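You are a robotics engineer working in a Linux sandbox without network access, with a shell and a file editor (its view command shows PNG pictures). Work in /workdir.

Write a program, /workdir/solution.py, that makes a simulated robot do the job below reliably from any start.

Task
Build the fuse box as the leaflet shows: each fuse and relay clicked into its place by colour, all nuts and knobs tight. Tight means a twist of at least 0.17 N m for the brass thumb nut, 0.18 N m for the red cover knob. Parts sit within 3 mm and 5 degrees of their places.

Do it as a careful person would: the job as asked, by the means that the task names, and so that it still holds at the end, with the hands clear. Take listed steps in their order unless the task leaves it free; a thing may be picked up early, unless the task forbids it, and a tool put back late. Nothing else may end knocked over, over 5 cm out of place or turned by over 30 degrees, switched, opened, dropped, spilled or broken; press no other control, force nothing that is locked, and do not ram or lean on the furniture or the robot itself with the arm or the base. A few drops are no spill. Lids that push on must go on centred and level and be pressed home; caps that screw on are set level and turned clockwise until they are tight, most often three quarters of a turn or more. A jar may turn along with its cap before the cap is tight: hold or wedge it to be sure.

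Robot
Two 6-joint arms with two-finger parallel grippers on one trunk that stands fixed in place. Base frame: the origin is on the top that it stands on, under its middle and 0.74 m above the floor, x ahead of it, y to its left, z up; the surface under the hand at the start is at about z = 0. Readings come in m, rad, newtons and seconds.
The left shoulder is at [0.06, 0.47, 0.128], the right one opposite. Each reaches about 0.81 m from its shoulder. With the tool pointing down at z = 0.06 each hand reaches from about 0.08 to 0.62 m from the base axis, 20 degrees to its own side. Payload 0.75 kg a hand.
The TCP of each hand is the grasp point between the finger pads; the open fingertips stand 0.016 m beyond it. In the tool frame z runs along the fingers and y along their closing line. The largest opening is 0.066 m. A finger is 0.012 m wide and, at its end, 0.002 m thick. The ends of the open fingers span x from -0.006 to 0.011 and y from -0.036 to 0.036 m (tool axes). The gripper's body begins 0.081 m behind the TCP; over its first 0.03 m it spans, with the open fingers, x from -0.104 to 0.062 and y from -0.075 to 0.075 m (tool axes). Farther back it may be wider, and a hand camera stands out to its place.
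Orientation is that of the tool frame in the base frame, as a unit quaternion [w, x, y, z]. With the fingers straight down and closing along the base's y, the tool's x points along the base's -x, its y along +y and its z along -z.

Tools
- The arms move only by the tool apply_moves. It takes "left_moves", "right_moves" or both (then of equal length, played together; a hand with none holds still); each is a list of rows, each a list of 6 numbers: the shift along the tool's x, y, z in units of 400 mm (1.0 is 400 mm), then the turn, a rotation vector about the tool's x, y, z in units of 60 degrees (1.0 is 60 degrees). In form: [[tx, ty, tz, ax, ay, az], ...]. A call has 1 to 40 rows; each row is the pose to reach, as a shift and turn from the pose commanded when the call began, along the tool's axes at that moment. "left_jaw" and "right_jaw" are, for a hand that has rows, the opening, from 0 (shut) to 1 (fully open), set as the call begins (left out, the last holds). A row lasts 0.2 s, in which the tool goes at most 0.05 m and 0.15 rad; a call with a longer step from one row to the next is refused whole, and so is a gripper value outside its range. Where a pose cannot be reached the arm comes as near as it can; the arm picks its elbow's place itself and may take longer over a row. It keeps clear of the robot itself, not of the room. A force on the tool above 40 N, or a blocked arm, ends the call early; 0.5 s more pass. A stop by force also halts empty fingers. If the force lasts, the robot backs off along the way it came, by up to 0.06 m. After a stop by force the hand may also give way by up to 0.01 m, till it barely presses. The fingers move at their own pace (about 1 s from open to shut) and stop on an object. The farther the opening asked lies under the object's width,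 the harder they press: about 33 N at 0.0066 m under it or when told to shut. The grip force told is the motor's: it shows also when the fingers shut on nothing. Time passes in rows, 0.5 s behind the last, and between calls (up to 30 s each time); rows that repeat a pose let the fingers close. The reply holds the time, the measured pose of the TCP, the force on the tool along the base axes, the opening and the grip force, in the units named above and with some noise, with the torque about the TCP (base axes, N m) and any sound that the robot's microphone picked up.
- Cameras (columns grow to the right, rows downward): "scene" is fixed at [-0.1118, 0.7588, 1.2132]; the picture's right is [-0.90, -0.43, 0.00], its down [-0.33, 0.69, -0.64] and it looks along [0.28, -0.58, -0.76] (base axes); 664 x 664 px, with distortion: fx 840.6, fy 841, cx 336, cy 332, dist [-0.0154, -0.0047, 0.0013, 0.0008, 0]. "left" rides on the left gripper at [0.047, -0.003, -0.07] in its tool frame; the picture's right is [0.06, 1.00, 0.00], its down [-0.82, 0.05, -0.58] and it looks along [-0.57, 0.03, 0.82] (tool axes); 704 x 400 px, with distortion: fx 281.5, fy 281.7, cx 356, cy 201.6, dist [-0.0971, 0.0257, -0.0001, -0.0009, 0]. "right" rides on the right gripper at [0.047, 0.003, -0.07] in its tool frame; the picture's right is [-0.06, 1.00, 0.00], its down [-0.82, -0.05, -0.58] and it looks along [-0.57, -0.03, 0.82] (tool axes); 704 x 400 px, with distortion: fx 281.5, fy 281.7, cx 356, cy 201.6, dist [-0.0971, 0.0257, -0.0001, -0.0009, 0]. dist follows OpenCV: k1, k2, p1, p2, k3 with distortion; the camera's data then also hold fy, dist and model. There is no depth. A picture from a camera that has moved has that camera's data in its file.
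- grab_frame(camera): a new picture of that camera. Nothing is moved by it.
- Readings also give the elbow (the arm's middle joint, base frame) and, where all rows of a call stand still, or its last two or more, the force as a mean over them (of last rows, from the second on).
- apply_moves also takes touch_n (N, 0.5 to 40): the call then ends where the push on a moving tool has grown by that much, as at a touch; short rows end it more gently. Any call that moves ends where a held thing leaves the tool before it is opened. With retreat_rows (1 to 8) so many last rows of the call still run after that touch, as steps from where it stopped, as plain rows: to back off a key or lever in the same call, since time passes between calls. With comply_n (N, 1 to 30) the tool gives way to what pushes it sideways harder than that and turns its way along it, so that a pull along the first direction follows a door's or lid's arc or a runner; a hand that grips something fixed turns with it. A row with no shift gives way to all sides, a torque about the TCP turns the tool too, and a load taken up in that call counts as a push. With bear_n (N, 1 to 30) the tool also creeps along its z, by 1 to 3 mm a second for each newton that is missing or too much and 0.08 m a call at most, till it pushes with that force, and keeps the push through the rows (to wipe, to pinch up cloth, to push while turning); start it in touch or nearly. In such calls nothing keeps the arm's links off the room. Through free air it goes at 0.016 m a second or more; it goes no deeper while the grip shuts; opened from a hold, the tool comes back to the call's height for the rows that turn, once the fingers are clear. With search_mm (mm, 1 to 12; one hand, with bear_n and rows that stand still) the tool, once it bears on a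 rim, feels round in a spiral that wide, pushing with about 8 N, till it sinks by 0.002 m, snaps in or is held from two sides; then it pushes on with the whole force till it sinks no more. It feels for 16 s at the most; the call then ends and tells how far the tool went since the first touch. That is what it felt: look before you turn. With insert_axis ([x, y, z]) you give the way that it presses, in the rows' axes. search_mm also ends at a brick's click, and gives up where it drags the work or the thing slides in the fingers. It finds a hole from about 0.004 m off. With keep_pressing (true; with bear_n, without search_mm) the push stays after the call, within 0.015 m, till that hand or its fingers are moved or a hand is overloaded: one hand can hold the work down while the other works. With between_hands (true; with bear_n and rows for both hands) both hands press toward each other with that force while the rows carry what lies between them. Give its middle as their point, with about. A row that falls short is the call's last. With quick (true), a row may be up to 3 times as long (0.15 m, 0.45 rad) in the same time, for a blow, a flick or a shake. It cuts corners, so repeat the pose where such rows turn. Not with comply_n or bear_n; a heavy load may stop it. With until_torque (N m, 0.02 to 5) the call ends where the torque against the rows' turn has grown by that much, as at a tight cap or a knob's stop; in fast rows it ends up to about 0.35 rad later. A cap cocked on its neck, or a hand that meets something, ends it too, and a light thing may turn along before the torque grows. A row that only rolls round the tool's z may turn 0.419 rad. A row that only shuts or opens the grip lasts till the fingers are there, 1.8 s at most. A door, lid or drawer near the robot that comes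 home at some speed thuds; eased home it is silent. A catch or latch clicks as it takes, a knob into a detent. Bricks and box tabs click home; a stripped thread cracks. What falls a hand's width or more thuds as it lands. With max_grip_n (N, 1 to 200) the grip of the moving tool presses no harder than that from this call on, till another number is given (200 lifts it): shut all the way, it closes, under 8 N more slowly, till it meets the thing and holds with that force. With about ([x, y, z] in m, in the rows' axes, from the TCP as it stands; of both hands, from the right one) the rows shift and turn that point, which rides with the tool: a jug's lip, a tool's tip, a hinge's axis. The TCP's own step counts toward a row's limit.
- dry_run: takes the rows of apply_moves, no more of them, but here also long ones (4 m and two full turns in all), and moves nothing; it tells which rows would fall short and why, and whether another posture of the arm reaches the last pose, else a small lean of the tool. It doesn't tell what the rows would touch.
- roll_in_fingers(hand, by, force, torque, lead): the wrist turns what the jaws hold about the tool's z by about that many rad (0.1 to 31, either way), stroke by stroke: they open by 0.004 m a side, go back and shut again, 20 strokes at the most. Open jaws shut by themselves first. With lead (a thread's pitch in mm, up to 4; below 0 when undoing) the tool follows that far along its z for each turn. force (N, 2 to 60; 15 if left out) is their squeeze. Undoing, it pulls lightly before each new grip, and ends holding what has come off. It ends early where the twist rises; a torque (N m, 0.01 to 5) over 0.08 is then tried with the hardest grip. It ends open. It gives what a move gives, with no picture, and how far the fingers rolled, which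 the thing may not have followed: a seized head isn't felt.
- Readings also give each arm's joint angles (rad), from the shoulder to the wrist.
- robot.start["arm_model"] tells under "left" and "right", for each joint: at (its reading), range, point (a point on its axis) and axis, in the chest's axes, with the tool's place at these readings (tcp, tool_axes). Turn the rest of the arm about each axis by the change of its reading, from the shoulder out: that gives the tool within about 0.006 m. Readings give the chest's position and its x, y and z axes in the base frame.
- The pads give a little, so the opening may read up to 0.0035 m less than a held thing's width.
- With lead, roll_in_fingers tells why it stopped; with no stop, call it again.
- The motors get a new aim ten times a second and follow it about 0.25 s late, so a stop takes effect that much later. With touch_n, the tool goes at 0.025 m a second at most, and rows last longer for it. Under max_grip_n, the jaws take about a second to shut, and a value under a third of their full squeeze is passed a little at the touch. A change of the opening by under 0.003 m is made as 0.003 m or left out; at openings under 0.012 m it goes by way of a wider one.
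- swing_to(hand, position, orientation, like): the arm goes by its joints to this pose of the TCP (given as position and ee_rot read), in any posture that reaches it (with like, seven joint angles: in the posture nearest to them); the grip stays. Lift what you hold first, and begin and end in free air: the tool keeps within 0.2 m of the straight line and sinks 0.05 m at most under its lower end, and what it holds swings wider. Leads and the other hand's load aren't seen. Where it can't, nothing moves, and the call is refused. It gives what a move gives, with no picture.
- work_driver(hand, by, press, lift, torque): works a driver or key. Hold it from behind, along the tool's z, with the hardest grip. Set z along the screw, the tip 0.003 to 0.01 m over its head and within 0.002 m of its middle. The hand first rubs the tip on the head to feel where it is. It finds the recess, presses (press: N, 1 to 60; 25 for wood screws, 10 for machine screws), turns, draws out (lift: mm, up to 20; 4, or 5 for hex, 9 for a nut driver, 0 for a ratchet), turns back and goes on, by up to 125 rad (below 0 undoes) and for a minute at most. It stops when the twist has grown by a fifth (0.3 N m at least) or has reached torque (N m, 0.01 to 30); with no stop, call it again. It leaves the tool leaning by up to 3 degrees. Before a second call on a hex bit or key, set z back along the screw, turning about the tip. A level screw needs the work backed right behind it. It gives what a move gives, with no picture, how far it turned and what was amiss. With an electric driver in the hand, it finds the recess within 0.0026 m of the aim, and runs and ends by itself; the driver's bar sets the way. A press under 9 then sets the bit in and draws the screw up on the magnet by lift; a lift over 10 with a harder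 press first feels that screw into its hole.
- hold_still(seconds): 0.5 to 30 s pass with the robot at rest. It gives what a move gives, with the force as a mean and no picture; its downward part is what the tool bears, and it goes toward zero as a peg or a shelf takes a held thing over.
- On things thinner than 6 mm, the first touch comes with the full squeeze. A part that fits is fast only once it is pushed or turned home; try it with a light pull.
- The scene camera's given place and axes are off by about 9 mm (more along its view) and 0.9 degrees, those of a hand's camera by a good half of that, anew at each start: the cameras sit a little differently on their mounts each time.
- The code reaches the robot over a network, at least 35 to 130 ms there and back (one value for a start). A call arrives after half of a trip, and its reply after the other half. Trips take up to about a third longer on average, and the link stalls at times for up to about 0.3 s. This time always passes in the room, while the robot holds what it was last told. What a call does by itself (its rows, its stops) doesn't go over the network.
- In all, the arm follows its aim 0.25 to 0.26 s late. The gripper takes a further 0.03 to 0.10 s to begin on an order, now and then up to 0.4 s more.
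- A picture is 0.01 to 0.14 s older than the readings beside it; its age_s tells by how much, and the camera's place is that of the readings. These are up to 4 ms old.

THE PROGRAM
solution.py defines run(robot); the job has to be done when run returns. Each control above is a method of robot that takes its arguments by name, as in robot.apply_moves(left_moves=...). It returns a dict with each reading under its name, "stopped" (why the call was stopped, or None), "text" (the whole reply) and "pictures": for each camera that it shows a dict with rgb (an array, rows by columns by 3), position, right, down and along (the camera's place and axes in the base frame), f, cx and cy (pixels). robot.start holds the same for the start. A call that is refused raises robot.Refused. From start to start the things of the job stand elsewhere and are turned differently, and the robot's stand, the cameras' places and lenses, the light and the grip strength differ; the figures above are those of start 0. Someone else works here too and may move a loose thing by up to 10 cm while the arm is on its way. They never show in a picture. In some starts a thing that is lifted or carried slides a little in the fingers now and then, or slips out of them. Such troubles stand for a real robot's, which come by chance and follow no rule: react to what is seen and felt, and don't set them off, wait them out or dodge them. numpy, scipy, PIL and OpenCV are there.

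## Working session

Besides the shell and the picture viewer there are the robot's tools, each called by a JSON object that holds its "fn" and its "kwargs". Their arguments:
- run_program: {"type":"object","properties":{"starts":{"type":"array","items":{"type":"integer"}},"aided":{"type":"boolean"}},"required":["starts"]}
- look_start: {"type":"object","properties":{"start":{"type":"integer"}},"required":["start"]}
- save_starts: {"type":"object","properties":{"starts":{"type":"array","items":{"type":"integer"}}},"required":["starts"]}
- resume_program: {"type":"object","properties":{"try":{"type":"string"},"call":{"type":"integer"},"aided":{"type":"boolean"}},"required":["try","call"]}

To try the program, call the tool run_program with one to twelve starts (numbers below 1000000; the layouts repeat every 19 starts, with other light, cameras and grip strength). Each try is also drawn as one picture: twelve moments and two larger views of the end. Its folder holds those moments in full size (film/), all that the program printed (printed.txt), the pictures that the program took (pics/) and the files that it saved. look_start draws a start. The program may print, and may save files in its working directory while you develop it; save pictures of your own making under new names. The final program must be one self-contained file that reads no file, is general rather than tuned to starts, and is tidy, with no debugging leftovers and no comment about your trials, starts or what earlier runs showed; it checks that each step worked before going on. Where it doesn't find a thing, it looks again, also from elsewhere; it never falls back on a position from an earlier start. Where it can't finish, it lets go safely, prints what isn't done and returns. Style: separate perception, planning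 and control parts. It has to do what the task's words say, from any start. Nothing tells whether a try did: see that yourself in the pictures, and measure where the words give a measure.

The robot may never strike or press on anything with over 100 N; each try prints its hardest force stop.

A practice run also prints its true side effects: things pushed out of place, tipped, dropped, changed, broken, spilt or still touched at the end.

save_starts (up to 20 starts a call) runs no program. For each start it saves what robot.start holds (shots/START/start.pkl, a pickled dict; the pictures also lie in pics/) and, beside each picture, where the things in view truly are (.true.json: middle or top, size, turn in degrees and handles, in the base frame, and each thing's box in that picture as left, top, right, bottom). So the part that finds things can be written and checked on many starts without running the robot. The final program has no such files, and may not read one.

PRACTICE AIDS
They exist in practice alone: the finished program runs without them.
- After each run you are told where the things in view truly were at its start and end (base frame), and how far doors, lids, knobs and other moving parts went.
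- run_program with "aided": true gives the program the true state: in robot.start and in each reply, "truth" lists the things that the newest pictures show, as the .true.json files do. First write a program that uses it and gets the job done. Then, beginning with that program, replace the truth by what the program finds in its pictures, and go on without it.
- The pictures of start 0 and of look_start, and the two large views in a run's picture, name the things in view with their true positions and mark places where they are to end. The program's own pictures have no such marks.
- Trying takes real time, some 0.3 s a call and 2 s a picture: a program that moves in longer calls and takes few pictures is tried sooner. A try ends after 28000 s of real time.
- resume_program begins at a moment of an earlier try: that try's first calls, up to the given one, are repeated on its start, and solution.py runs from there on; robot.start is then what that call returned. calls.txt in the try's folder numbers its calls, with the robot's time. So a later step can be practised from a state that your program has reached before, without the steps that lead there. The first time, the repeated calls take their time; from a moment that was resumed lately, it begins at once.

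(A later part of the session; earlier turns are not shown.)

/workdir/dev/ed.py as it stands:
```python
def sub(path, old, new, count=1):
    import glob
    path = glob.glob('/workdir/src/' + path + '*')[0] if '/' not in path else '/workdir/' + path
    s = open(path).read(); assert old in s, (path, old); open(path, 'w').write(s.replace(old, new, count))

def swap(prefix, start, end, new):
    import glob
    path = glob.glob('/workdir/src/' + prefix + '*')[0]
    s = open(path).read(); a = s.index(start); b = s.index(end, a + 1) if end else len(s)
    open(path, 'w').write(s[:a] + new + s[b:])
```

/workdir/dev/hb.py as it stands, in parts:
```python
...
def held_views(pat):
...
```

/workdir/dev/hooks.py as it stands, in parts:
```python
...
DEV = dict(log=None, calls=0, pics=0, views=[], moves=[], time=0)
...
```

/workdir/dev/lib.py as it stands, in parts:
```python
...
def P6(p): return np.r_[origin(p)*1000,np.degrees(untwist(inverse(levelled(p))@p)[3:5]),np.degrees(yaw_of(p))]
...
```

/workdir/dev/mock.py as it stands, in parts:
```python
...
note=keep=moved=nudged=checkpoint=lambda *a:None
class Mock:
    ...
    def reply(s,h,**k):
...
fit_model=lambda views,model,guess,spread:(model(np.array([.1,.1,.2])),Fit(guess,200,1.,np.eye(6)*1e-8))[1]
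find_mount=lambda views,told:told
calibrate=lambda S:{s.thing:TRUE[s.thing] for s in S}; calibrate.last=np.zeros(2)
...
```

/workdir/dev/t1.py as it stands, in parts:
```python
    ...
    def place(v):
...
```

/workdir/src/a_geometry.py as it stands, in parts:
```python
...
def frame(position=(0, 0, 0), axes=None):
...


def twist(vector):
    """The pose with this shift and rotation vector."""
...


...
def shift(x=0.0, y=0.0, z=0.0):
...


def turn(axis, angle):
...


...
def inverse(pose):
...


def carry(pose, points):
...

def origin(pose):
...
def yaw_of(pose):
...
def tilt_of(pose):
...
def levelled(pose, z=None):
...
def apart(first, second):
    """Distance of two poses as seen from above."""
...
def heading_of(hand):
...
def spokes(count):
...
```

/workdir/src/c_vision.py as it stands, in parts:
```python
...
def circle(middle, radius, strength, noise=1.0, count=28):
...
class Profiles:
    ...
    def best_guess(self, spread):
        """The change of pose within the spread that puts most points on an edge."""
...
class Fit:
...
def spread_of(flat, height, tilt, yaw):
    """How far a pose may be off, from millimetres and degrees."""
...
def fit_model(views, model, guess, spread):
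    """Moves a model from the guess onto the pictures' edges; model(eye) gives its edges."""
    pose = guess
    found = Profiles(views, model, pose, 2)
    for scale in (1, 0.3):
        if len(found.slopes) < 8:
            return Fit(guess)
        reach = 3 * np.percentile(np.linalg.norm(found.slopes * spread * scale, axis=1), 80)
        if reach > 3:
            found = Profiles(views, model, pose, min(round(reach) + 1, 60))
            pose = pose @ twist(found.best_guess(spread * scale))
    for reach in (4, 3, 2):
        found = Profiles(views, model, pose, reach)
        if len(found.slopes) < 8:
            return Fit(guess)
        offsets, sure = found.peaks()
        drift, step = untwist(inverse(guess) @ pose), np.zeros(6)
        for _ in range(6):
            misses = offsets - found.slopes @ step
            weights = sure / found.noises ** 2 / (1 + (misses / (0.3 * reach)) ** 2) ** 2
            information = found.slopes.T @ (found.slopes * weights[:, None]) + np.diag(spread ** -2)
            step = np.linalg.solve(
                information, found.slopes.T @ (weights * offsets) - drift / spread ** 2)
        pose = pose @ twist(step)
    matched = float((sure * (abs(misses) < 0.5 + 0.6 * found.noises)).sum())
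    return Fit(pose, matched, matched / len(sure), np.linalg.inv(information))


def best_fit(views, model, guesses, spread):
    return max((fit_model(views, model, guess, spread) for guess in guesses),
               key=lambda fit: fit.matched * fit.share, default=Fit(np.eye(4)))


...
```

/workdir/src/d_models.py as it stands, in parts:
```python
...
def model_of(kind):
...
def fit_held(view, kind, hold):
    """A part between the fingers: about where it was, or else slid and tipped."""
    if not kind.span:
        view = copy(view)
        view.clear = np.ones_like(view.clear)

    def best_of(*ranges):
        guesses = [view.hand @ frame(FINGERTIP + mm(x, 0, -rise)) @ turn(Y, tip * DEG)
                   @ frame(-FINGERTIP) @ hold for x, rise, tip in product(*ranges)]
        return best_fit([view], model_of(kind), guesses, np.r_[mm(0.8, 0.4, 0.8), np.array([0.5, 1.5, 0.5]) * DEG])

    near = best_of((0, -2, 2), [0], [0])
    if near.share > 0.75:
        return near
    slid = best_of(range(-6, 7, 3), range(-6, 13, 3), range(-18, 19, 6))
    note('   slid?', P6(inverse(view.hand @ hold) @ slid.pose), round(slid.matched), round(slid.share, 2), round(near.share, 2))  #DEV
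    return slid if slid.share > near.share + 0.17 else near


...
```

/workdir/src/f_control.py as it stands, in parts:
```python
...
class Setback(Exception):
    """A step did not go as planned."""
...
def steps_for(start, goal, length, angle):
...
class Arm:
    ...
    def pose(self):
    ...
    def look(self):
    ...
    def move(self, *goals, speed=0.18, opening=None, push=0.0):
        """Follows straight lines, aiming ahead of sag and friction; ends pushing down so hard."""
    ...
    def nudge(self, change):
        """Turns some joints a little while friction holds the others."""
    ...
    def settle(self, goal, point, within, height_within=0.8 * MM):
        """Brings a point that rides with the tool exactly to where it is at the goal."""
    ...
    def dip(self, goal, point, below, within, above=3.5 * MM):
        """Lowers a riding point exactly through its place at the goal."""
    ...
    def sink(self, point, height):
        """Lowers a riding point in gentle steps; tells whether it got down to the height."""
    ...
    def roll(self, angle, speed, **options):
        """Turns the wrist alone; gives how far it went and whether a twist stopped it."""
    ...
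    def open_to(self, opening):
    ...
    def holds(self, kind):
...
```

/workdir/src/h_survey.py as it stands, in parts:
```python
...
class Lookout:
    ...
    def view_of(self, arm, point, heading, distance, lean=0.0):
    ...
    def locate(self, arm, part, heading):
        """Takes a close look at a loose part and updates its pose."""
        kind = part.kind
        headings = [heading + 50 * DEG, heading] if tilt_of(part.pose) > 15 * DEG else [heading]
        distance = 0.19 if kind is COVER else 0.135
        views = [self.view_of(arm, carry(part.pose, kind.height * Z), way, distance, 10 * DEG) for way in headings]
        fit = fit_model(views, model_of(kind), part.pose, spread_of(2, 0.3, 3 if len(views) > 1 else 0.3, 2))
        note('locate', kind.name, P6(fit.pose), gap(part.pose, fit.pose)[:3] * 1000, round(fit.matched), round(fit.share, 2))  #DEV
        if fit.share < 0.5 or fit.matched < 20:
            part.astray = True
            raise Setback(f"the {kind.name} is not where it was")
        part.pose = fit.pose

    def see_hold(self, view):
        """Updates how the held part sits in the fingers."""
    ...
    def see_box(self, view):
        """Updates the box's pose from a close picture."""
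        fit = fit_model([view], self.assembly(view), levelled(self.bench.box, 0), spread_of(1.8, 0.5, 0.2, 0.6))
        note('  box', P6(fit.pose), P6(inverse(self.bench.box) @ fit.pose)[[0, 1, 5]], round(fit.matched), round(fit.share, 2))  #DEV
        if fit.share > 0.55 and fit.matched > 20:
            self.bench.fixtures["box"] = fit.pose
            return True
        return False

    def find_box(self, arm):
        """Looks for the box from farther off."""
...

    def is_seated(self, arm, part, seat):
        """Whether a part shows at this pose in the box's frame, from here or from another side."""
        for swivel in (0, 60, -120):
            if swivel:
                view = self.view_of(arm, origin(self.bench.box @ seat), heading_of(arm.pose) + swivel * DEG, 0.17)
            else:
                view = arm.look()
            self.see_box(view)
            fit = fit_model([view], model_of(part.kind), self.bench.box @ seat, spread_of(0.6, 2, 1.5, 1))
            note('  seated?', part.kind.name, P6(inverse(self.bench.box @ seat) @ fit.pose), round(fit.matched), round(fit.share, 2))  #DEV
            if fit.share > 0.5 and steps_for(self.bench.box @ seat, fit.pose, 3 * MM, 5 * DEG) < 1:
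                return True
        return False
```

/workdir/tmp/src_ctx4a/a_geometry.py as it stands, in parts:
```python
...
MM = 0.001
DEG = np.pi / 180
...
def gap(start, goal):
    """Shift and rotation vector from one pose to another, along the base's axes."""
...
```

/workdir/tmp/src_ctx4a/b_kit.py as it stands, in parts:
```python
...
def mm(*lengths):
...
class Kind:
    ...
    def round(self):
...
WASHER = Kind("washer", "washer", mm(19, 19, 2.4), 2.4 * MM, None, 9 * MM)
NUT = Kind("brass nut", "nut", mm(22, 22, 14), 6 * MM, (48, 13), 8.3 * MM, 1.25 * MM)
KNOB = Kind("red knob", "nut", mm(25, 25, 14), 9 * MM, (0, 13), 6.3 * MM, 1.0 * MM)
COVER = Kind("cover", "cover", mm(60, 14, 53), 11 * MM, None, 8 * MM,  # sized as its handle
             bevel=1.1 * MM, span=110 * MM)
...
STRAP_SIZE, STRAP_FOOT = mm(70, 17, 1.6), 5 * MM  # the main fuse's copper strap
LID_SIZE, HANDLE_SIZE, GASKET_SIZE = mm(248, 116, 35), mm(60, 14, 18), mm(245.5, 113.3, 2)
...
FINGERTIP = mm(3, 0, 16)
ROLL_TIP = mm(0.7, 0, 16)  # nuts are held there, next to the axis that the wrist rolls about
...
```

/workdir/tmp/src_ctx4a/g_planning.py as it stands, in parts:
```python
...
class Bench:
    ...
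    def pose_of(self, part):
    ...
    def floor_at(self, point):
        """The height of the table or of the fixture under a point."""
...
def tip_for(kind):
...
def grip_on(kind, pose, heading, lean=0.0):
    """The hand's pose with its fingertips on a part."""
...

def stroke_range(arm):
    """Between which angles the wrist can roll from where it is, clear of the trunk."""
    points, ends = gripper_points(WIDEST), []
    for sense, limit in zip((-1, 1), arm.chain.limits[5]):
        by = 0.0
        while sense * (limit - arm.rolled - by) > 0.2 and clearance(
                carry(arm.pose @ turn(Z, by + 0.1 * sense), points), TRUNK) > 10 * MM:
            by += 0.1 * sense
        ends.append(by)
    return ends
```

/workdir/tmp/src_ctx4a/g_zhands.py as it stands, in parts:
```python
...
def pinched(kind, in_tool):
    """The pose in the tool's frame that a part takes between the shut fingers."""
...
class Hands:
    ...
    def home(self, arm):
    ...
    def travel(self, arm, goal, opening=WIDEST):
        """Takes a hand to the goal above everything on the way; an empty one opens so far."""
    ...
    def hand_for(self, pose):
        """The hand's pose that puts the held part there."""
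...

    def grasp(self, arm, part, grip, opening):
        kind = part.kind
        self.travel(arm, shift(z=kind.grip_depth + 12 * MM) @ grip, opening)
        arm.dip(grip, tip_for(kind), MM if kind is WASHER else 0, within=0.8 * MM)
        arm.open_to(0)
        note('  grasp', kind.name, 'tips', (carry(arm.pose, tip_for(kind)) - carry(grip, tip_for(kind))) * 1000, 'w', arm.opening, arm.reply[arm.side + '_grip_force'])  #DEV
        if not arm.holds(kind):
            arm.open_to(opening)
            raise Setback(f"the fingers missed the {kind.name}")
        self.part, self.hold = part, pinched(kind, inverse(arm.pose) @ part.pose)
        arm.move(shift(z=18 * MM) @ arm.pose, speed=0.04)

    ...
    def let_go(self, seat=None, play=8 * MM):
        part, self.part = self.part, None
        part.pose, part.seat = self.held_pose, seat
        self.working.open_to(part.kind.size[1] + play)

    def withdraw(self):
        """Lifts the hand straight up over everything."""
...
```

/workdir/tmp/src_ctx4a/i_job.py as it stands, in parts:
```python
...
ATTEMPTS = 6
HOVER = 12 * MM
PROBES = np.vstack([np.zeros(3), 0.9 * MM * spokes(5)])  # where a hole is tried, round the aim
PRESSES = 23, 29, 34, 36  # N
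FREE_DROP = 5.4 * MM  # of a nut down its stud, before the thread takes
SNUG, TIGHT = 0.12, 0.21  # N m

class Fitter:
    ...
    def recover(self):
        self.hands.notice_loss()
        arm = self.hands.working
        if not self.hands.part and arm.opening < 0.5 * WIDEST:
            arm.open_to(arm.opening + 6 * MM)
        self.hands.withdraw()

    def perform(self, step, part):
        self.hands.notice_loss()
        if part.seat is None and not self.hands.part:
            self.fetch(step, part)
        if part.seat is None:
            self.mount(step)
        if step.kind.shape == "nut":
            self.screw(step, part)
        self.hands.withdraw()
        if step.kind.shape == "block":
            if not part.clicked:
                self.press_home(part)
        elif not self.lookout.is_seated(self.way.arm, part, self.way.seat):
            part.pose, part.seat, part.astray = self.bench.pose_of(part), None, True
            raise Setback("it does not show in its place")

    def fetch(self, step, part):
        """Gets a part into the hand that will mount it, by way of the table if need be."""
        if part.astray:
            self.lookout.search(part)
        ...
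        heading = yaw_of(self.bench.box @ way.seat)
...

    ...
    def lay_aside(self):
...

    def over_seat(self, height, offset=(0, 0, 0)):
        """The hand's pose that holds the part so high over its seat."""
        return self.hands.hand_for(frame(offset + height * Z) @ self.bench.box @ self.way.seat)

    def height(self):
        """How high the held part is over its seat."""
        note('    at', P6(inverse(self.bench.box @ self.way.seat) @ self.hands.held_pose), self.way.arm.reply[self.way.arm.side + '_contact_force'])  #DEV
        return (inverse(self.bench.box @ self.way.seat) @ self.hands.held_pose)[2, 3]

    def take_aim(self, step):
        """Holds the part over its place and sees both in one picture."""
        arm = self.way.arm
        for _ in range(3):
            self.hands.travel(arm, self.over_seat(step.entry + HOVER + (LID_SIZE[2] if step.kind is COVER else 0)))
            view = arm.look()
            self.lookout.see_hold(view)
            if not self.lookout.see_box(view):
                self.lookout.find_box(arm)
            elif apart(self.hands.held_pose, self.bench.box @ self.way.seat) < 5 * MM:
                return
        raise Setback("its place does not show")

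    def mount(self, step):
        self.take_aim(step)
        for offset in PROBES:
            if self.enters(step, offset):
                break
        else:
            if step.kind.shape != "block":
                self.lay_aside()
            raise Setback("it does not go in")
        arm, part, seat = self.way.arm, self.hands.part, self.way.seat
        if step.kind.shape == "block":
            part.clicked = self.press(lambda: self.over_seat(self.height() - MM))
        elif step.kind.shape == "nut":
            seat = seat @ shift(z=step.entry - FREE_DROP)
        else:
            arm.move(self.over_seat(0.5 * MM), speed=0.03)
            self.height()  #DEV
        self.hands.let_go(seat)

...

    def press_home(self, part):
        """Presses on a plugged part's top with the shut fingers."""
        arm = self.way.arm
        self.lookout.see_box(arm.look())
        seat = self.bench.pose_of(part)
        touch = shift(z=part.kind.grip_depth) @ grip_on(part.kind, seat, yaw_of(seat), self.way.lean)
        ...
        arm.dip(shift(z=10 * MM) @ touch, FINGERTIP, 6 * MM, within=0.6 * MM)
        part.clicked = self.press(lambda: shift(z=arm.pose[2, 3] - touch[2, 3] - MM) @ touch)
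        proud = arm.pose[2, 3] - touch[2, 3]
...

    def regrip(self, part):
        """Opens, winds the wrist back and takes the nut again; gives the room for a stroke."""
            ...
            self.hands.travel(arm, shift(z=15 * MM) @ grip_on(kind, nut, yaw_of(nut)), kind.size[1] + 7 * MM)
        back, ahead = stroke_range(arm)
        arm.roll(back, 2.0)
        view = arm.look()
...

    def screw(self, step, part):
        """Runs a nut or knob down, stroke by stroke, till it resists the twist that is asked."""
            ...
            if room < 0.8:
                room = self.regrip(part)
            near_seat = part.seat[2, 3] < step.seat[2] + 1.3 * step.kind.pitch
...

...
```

View /workdir/tmp/a.png

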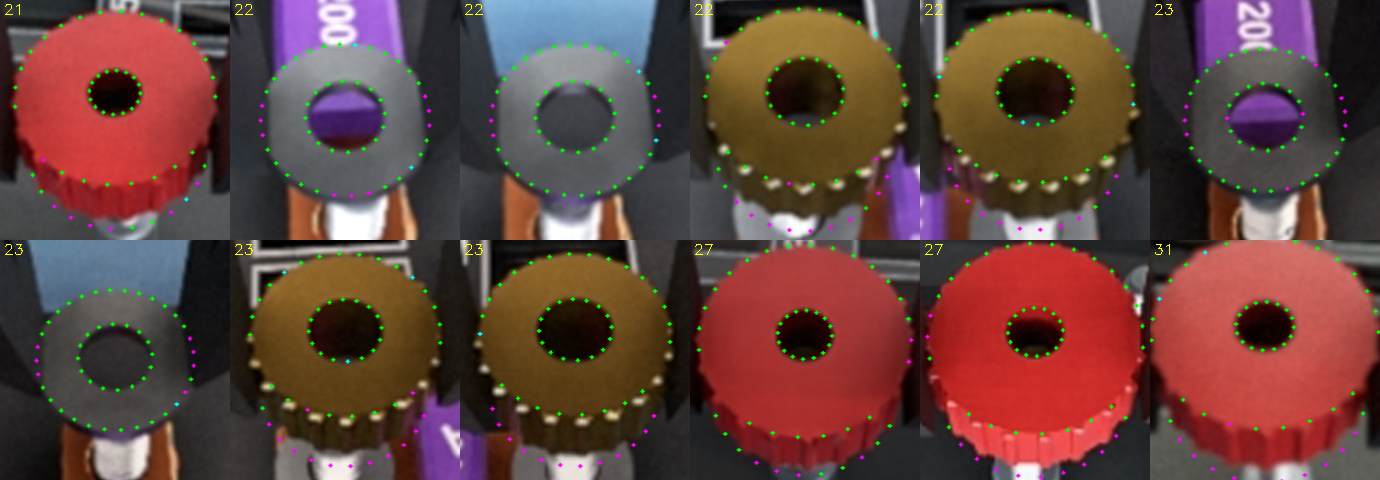

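```bash
cd /workdir/dev; python3 - <<'E'
from ed import sub
sub('d_','circle(0 * Z, radius, strength, 1.5)','circle(HUB * Z, radius, strength, 1.5)')
sub('b_','STRAP_SIZE, STRAP_FOOT','HUB = 4 * MM  # the narrower foot of a nut or knob\nSTRAP_SIZE, STRAP_FOOT')
E
cat > t7.py <<'E'
from hb import *
import lib
H=[(k,v) for k,v in held_views('013') if k.shape=='nut']
for hub in(2.5,3,3.5,4,4.5):
    lib.HUB=hub*MM
    for K in(NUT,KNOB):
        R=[]
        for k,v in H:
            if k is not K: continue
            v.clear[:]=1; g=v.hand@inverse(grip_on(k,np.eye(4),0)); f=best_fit([v],model_of(k),[g@shift(x=x*MM,z=z*MM) for x in(-2,0,2) for z in(-1.5,2)],np.r_[mm(1.5,.4,2),.5*DEG,3*DEG,.5*DEG]); R.append([tilt_of(f.pose)/DEG,P6(inverse(g)@f.pose)[4],f.share])
        print(hub,K.name,np.mean(R,0),np.std(R,0))
E
python3 t7.py
```

```text
2.5 brass nut [ 1.5  -2.01  0.83] [0.81 0.93 0.04]
2.5 red knob [ 2.03 -1.59  0.94] [1.35 0.5  0.03]
3 brass nut [ 0.96 -1.36  0.85] [0.7  0.76 0.03]
3 red knob [ 1.85 -1.36  0.94] [1.51 0.51 0.02]
3.5 brass nut [ 0.98 -1.47  0.85] [0.19 0.34 0.03]
3.5 red knob [ 1.72 -0.71  0.94] [1.8  0.53 0.02]
4 brass nut [ 0.39 -0.56  0.86] [0.11 0.3  0.02]
4 red knob [ 1.77 -0.42  0.95] [1.87 0.55 0.02]
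4.5 brass nut [ 0.64 -0.12  0.87] [0.12 0.42 0.01]
4.5 red knob [ 1.92 -0.27  0.94] [1.96 0.61 0.03]
```

```bash
cd /workdir/dev; python3 - <<'E'
from ed import sub,swap
sub('c_','''            pose = pose @ twist(found.best_guess(spread * scale))
    for reach''','''            pose = pose @ twist(found.best_guess(spread * scale))
    return refine(views, model, pose, guess, spread)


def refine(views, model, pose, guess, spread):
    """Sharpens a pose that is nearly right, weighing the edges against the guess."""
    for reach''')
sub('d_','''    near = best_of((0, -2, 2), [0], [0])
''','''    flat = kind is WASHER
    near = best_of((0, -2, 2), [0] if flat else (-1.3, 1.3), [0])
    near = refine([view], model_of(kind), near.pose, view.hand @ hold, spread * [2.5, 1, 0.5 if flat else 2, 1, 1, 1])
''')
sub('d_','guesses, np.r_[mm(0.8, 0.4, 0.8), np.array([0.5, 1.5, 0.5]) * DEG])','guesses, spread)')
sub('d_','''    if not kind.span:
        view = copy(view)''','''    spread = np.r_[mm(0.8, 0.4, 0.8), np.array([0.5, 1.5, 0.5]) * DEG]
    if not kind.span:
        view = copy(view)''')
sub('d_','if near.share > 0.75:','if near.share > 0.68:')
# hands
sub('g_z','''        arm.dip(grip, tip_for(kind), MM if kind is WASHER else 0, within=0.8 * MM)
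''','''        arm.dip(grip, tip_for(kind), 2 * MM if kind is WASHER else 0, within=0.8 * MM)
        lying = part.pose
        if kind is WASHER and lying[2, 3] < self.bench.floor_at(origin(lying)) + 3 * MM:
            arm.sink(FINGERTIP, lying[2, 3] - 8 * MM)
            lying = levelled(lying, carry(arm.pose, FINGERTIP)[2])
''')
sub('g_z','pinched(kind, inverse(arm.pose) @ part.pose)','pinched(kind, inverse(arm.pose) @ lying)')
sub('g_z','''    def grasp(''','''    def correct_depth(self, rise):
        """Takes the held part to be so much higher, on the camera's same line of sight."""
        sight = origin(self.hold) - origin(self.working.mount)
        self.hold = frame(sight * rise / (self.working.pose[2, :3] @ sight)) @ self.hold

    def grasp(''')
# planning
sub('g_p','def stroke_range(','''def next_probe(misses):
    """Where a hole most likely is, from the aim, when it was not at these offsets."""
    spots = np.array(list(product(*[np.arange(-12, 13) * 0.2 * MM] * 2, [0.0])))
    odds = np.exp(-np.linalg.norm(spots * [1, 1.3, 1], axis=1) / (0.7 * MM))
    for miss in misses:
        odds *= 1 - 0.9 * np.exp(-(np.linalg.norm((spots - miss)[:, :2], axis=1) / (0.8 * MM)) ** 4)
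    return spots[odds.argmax()]


def hang_ups(step):
    """Poses, from its seat, of a part that is caught on the tip of a stud or post."""
    poses = [shift(z=step.entry), shift(z=step.entry / 2)]
    if step.kind.span:
        holes = shift(z=LID_SIZE[2] if step.kind is COVER else STRAP_FOOT)
        poses += [poses[1] @ holes @ turn(Y, side * step.entry / 2 / step.kind.span) @ inverse(holes)
                  for side in (-1, 1)]
    return poses


def stroke_range(''')
# lookout
sub('h_','''        fit = fit_model(views, model_of(kind), part.pose, spread_of(2, 0.3, 3 if len(views) > 1 else 0.3, 2))
''','''        spread = spread_of(2, 0.4 if kind.shape in ("block", "washer") else 1.2, 3 if len(views) > 1 else 0.3, 2)
        guesses = [frame(offset) @ part.pose for offset in (np.zeros(3), *4 * MM * spokes(5))]
        fit = best_fit(views, model_of(kind), guesses, spread)
''')
sub('h_','if fit.share > 0.55 and fit.matched > 20:','if fit.share > 0.5 and fit.matched > 20:')
swap('h_','    def is_seated(',None,'''    def see_on_box(self, arm, kind, seats):
        """Near which of these poses in the box's frame a part shows best; None if it does not."""
        best, view = Fit(None), arm.look()
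        for swivel in (60, -120, None):
            if not self.see_box(view):
                self.find_box(arm)
            fit = best_fit([view], model_of(kind), [self.bench.box @ seat for seat in seats], spread_of(0.6, 1.5, 1, 1))
            note('  seated?', kind.name, P6(inverse(self.bench.box @ seats[0]) @ fit.pose), round(fit.matched), round(fit.share, 2))  #DEV
            if fit.share > max(best.share, 0.5):
                best = replace(fit, pose=inverse(self.bench.box) @ fit.pose)
            if best.share > 0.68 or swivel is None:
                return best.pose
            view = self.view_of(arm, origin(self.bench.box @ seats[0]), heading_of(arm.pose) + swivel * DEG,
                                0.16 + kind.span)


''')
# job
sub('i_','''HOVER = 12 * MM
PROBES = np.vstack([np.zeros(3), 0.9 * MM * spokes(5)])  # where a hole is tried, round the aim
PRESSES = 23, 29, 34, 36  # N
FREE_DROP = 5.4 * MM  # of a nut down its stud, before the thread takes
''','''PROBES = 7  # places tried for a hole, before aiming anew
PRESSES = 23, 29, 33, 36  # N
''')
swap('i_','''        self.hands.withdraw()
        if step.kind.shape == "block":''','    def fetch(','''        self.hands.withdraw()
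        if not part.clicked:
            self.check(step, part, 8 * MM if step.kind.shape == "block" else 3 * MM)
        if not part.clicked and step.kind.shape == "block":
            self.press_home(part)

    def check(self, step, part, within):
        """Makes sure that a part shows where it was put."""
        seats = [part.seat, *(self.way.seat @ pose for pose in hang_ups(step))]
        seen = self.lookout.see_on_box(self.way.arm, part.kind, seats)
        if seen is None or steps_for(part.seat, seen, within, 5 * DEG) > 1:
            part.pose, part.astray = self.bench.box @ (part.seat if seen is None else seen), seen is None
            part.seat = None
            raise Setback("it does not show in its place")

''')
swap('i_','    def over_seat(','    def press_home(','''    def over_seat(self, height, offset=(0, 0, 0)):
        """The hand's pose that holds the part so high over its seat."""
        return self.hands.hand_for(self.bench.box @ self.way.seat @ shift(*offset[:2], height))

    def from_seat(self):
        """The held part's pose in the frame of its seat."""
        return inverse(self.bench.box @ self.way.seat) @ self.hands.held_pose

    def height(self):
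        return self.from_seat()[2, 3]

    def see_both(self):
        """Sees the held part and the box in one picture; tells whether it is over its place."""
        view = self.way.arm.look()
        self.lookout.see_hold(view)
        return self.lookout.see_box(view) and apart(self.from_seat(), shift()) < 4 * MM

    def take_aim(self, step):
        kind = step.kind
        hover = 1.2 * kind.size[0] if kind.round else 47 * MM if kind is COVER else 12 * MM
        for attempt in range(4):
            self.hands.travel(self.way.arm, self.over_seat(step.entry + hover))
            if self.see_both():
                return
            if attempt == 1:
                self.lookout.find_box(self.way.arm)
        raise Setback("its place does not show")

    def mount(self, step):
        self.take_aim(step)
        misses = []
        while not self.enters(step, next_probe(misses)):
            misses.append(origin(self.from_seat()))
            note('   miss', P6(self.from_seat()), self.way.arm.reply[self.way.arm.side + '_contact_force'])  #DEV
            if len(misses) == PROBES or self.height() > step.entry + 3 * MM:
                if step.kind.shape != "block":
                    self.lay_aside()
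                raise Setback("it does not go in")
        note('   in', P6(self.from_seat()), self.way.arm.reply[self.way.arm.side + '_contact_force'])  #DEV
        arm, part, seat = self.way.arm, self.hands.part, self.way.seat
        if step.kind.shape == "block":
            part.clicked = self.press(self.over_seat(0))
        elif step.kind.shape == "nut":
            seat = seat @ shift(z=self.height())
        else:
            arm.move(self.over_seat(MM), speed=0.03)
            note('   down', P6(self.from_seat()), self.way.arm.reply[self.way.arm.side + '_contact_force'])  #DEV
        self.hands.let_go(seat)

    def enters(self, step, offset):
        """Lowers the part a little; tells whether it sank rather than stood on a rim."""
        arm, kind = self.way.arm, step.kind
        point = carry(self.hands.hold, LID_SIZE[2] * Z * (kind is COVER))
        arm.dip(self.over_seat(step.entry, offset), point, 3 * MM, 0.4 * MM, above=3 * MM + 0.03 * kind.span)
        note('    dipped', P6(self.from_seat()), arm.reply[arm.side + '_contact_force'])  #DEV
        sunk = arm.sink(point, carry(arm.pose, point)[2] + step.entry - self.height() - 3.5 * MM - 0.02 * kind.span)
        if sunk and not self.see_both():
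            raise Setback("it is off its place")
        if kind.shape == "nut":
            note('    sunk', sunk, P6(self.from_seat()))  #DEV
            arm.move(self.over_seat(self.height() - 2 * MM * sunk, offset), push=4)
            arm.roll(min(1.0, stroke_range(arm)[1]), 1.0, until_torque=SNUG)
            return self.height() < step.entry - 3 * MM
        top = self.height() + kind.span * abs(self.from_seat()[2, 0])
        if sunk and top < step.entry - 2 * MM:
            return True
        if not kind.span:
            self.hands.correct_depth(np.clip(0.5 * (step.entry - top), -MM, MM))
        return False

    def press(self, home):
        """Pushes down harder and harder, till something clicks or the hand is at this pose."""
        arm, clicks = self.way.arm, self.way.arm.clicks
        for force in PRESSES:
            with suppress(Setback):
                arm.move(shift(z=arm.pose[2, 3] - home[2, 3] - MM) @ home, push=force)
            note('    press', force, arm.reply[arm.side + '_contact_force'], gap(home, arm.pose)[:3] * 1000)  #DEV
            if arm.clicks > clicks or arm.pose[2, 3] < home[2, 3] + MM:
                break
        arm.nudge(np.zeros(6))
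        return arm.clicks > clicks

''')
sub('i_','''        self.lookout.see_box(arm.look())
        seat = self''','''        seat = self''')
sub('i_','self.press(lambda: shift(z=arm.pose[2, 3] - touch[2, 3] - MM) @ touch)','self.press(touch)')
swap('i_','    def regrip(','    def screw(','''    def regrip(self, step, part):
        """Opens, winds the wrist back and takes the nut again; gives the room for a stroke."""
        arm, kind = self.way.arm, part.kind
        arm.open_to(kind.size[1] + 7 * MM)
        nut = self.bench.pose_of(part)
        if steps_for(arm.pose, grip_on(kind, nut, heading_of(arm.pose)), 8 * MM, 8 * DEG) > 1:
            self.hands.travel(arm, shift(z=15 * MM) @ grip_on(kind, nut, yaw_of(nut)), kind.size[1] + 7 * MM)
        back, ahead = stroke_range(arm)
        arm.roll(back, 2.0)
        view = arm.look()
        self.lookout.see_box(view)
        fit = fit_model([view], model_of(kind), self.bench.pose_of(part), spread_of(1, 0.3, 0.3, 1))
        note('  nut', P6(inverse(self.bench.pose_of(part)) @ fit.pose), round(fit.share, 2))  #DEV
        if fit.share < 0.4:
            self.hands.withdraw()
            self.check(step, part, 5 * MM)
            self.hands.travel(arm, grip_on(kind, self.bench.pose_of(part), heading_of(view.hand)), kind.size[1] + 7 * MM)
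        nut = levelled(fit.pose) if fit.share > 0.55 else self.bench.pose_of(part)
        arm.settle(grip_on(kind, nut, heading_of(arm.pose)), ROLL_TIP, within=0.6 * MM)
        arm.open_to(0)
        if not arm.holds(kind):
            raise Setback("the fingers missed it")
        return stroke_range(arm)[1]

''')
sub('i_','back, ahead = stroke_range(arm)\n        arm.roll(back, 2.0)','arm.roll(stroke_range(arm)[0], 2.0)')
sub('i_','self.regrip(part)','self.regrip(step, part)',9)
sub('dev/mock.py','find_mount=','refine=lambda views,model,pose,guess,spread:Fit(guess,200,1.,np.eye(6)*1e-8)\nfind_mount=')
E
(OMP_NUM_THREADS=1 python3 mock.py 1 > /tmp/m1.txt 2>&1 &) ; OMP_NUM_THREADS=1 timeout 560 python3 mock.py 15 > /tmp/m2.txt 2>&1; sleep 5; cat /tmp/m1.txt /tmp/m2.txt | cut -c1-600
```

```text
Traceback (most recent call last):
  File "/workdir/dev/mock.py", line 61, in <module>
    r.kind=st.kind; r.turned=0; r.step=str(st); r.part=F.bench.loose(st.kind)[0]; F.complete(st); ts.append(round(r.t)); ways.append(F.way.arm.side[0]+(str(round(-F.way.lean/DEG)) if F.way.lean else ''))
                                                                                  ~~~~~~~~~~^^^^
  File "/workdir/src/i_job.py", line 30, in complete
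    raise Setback(f"gave up on {step}")
Setback: gave up on part 4 (brass nut)
part 4 (brass nut): it does not get tight
1 r r r t 112 [112, 164, 223, 283] 384 calls 150 pics 48 cpu 11 []
Traceback (most recent call last):
  File "/workdir/dev/mock.py", line 61, in <module>
    r.kind=st.kind; r.turned=0; r.step=str(st); r.part=F.bench.loose(st.kind)[0]; F.complete(st); ts.append(round(r.t)); ways.append(F.way.arm.side[0]+(str(round(-F.way.lean/DEG)) if F.way.lean else ''))
                                                                                  ~~~~~~~~~~^^^^
  File "/workdir/src/i_job.py", line 30, in complete
    raise Setback(f"gave up on {step}")
Setback: gave up on part 4 (brass nut)
part 4 (brass nut): it does not get tight
15 r r r t 112 [112, 166, 225, 285] 386 calls 150 pics 48 cpu 10 []
```

```bash
cd /workdir; ls; ls src dev exp; wc -l src/*
```

```text
__pycache__
dev
exp
pics
runs
shots
solution.py
src
start0
tmp
dev:
ba.py
ba1.py
base0.py
box1.py
build.sh
cal1.py
cp.sh
ed.py
fing.py
hb.py
held.py
hooks.py
kin.py
lg.sh
lib.py
m1.py
m2.py
m3.py
mock.py
mont.py
mv.py
nu.py
pk.py
sag.py
t1.py
t2.py
t3.py
t4.py
t5.py
t6.py
t7.py
t8.py
t9.py
v.py
vis0.py

exp:
e1.py
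e2.py
e3.py
e4.py
e5.py
e6.py

src:
a_geometry.py
b_kit.py
c_vision.py
d_models.py
e_arm.py
f_control.py
g_planning.py
g_zhands.py
h_survey.py
i_job.py
  162 src/a_geometry.py
  145 src/b_kit.py
  356 src/c_vision.py
  250 src/d_models.py
  152 src/e_arm.py
  198 src/f_control.py
  207 src/g_planning.py
  104 src/g_zhands.py
  232 src/h_survey.py
  254 src/i_job.py
 2060 total
```

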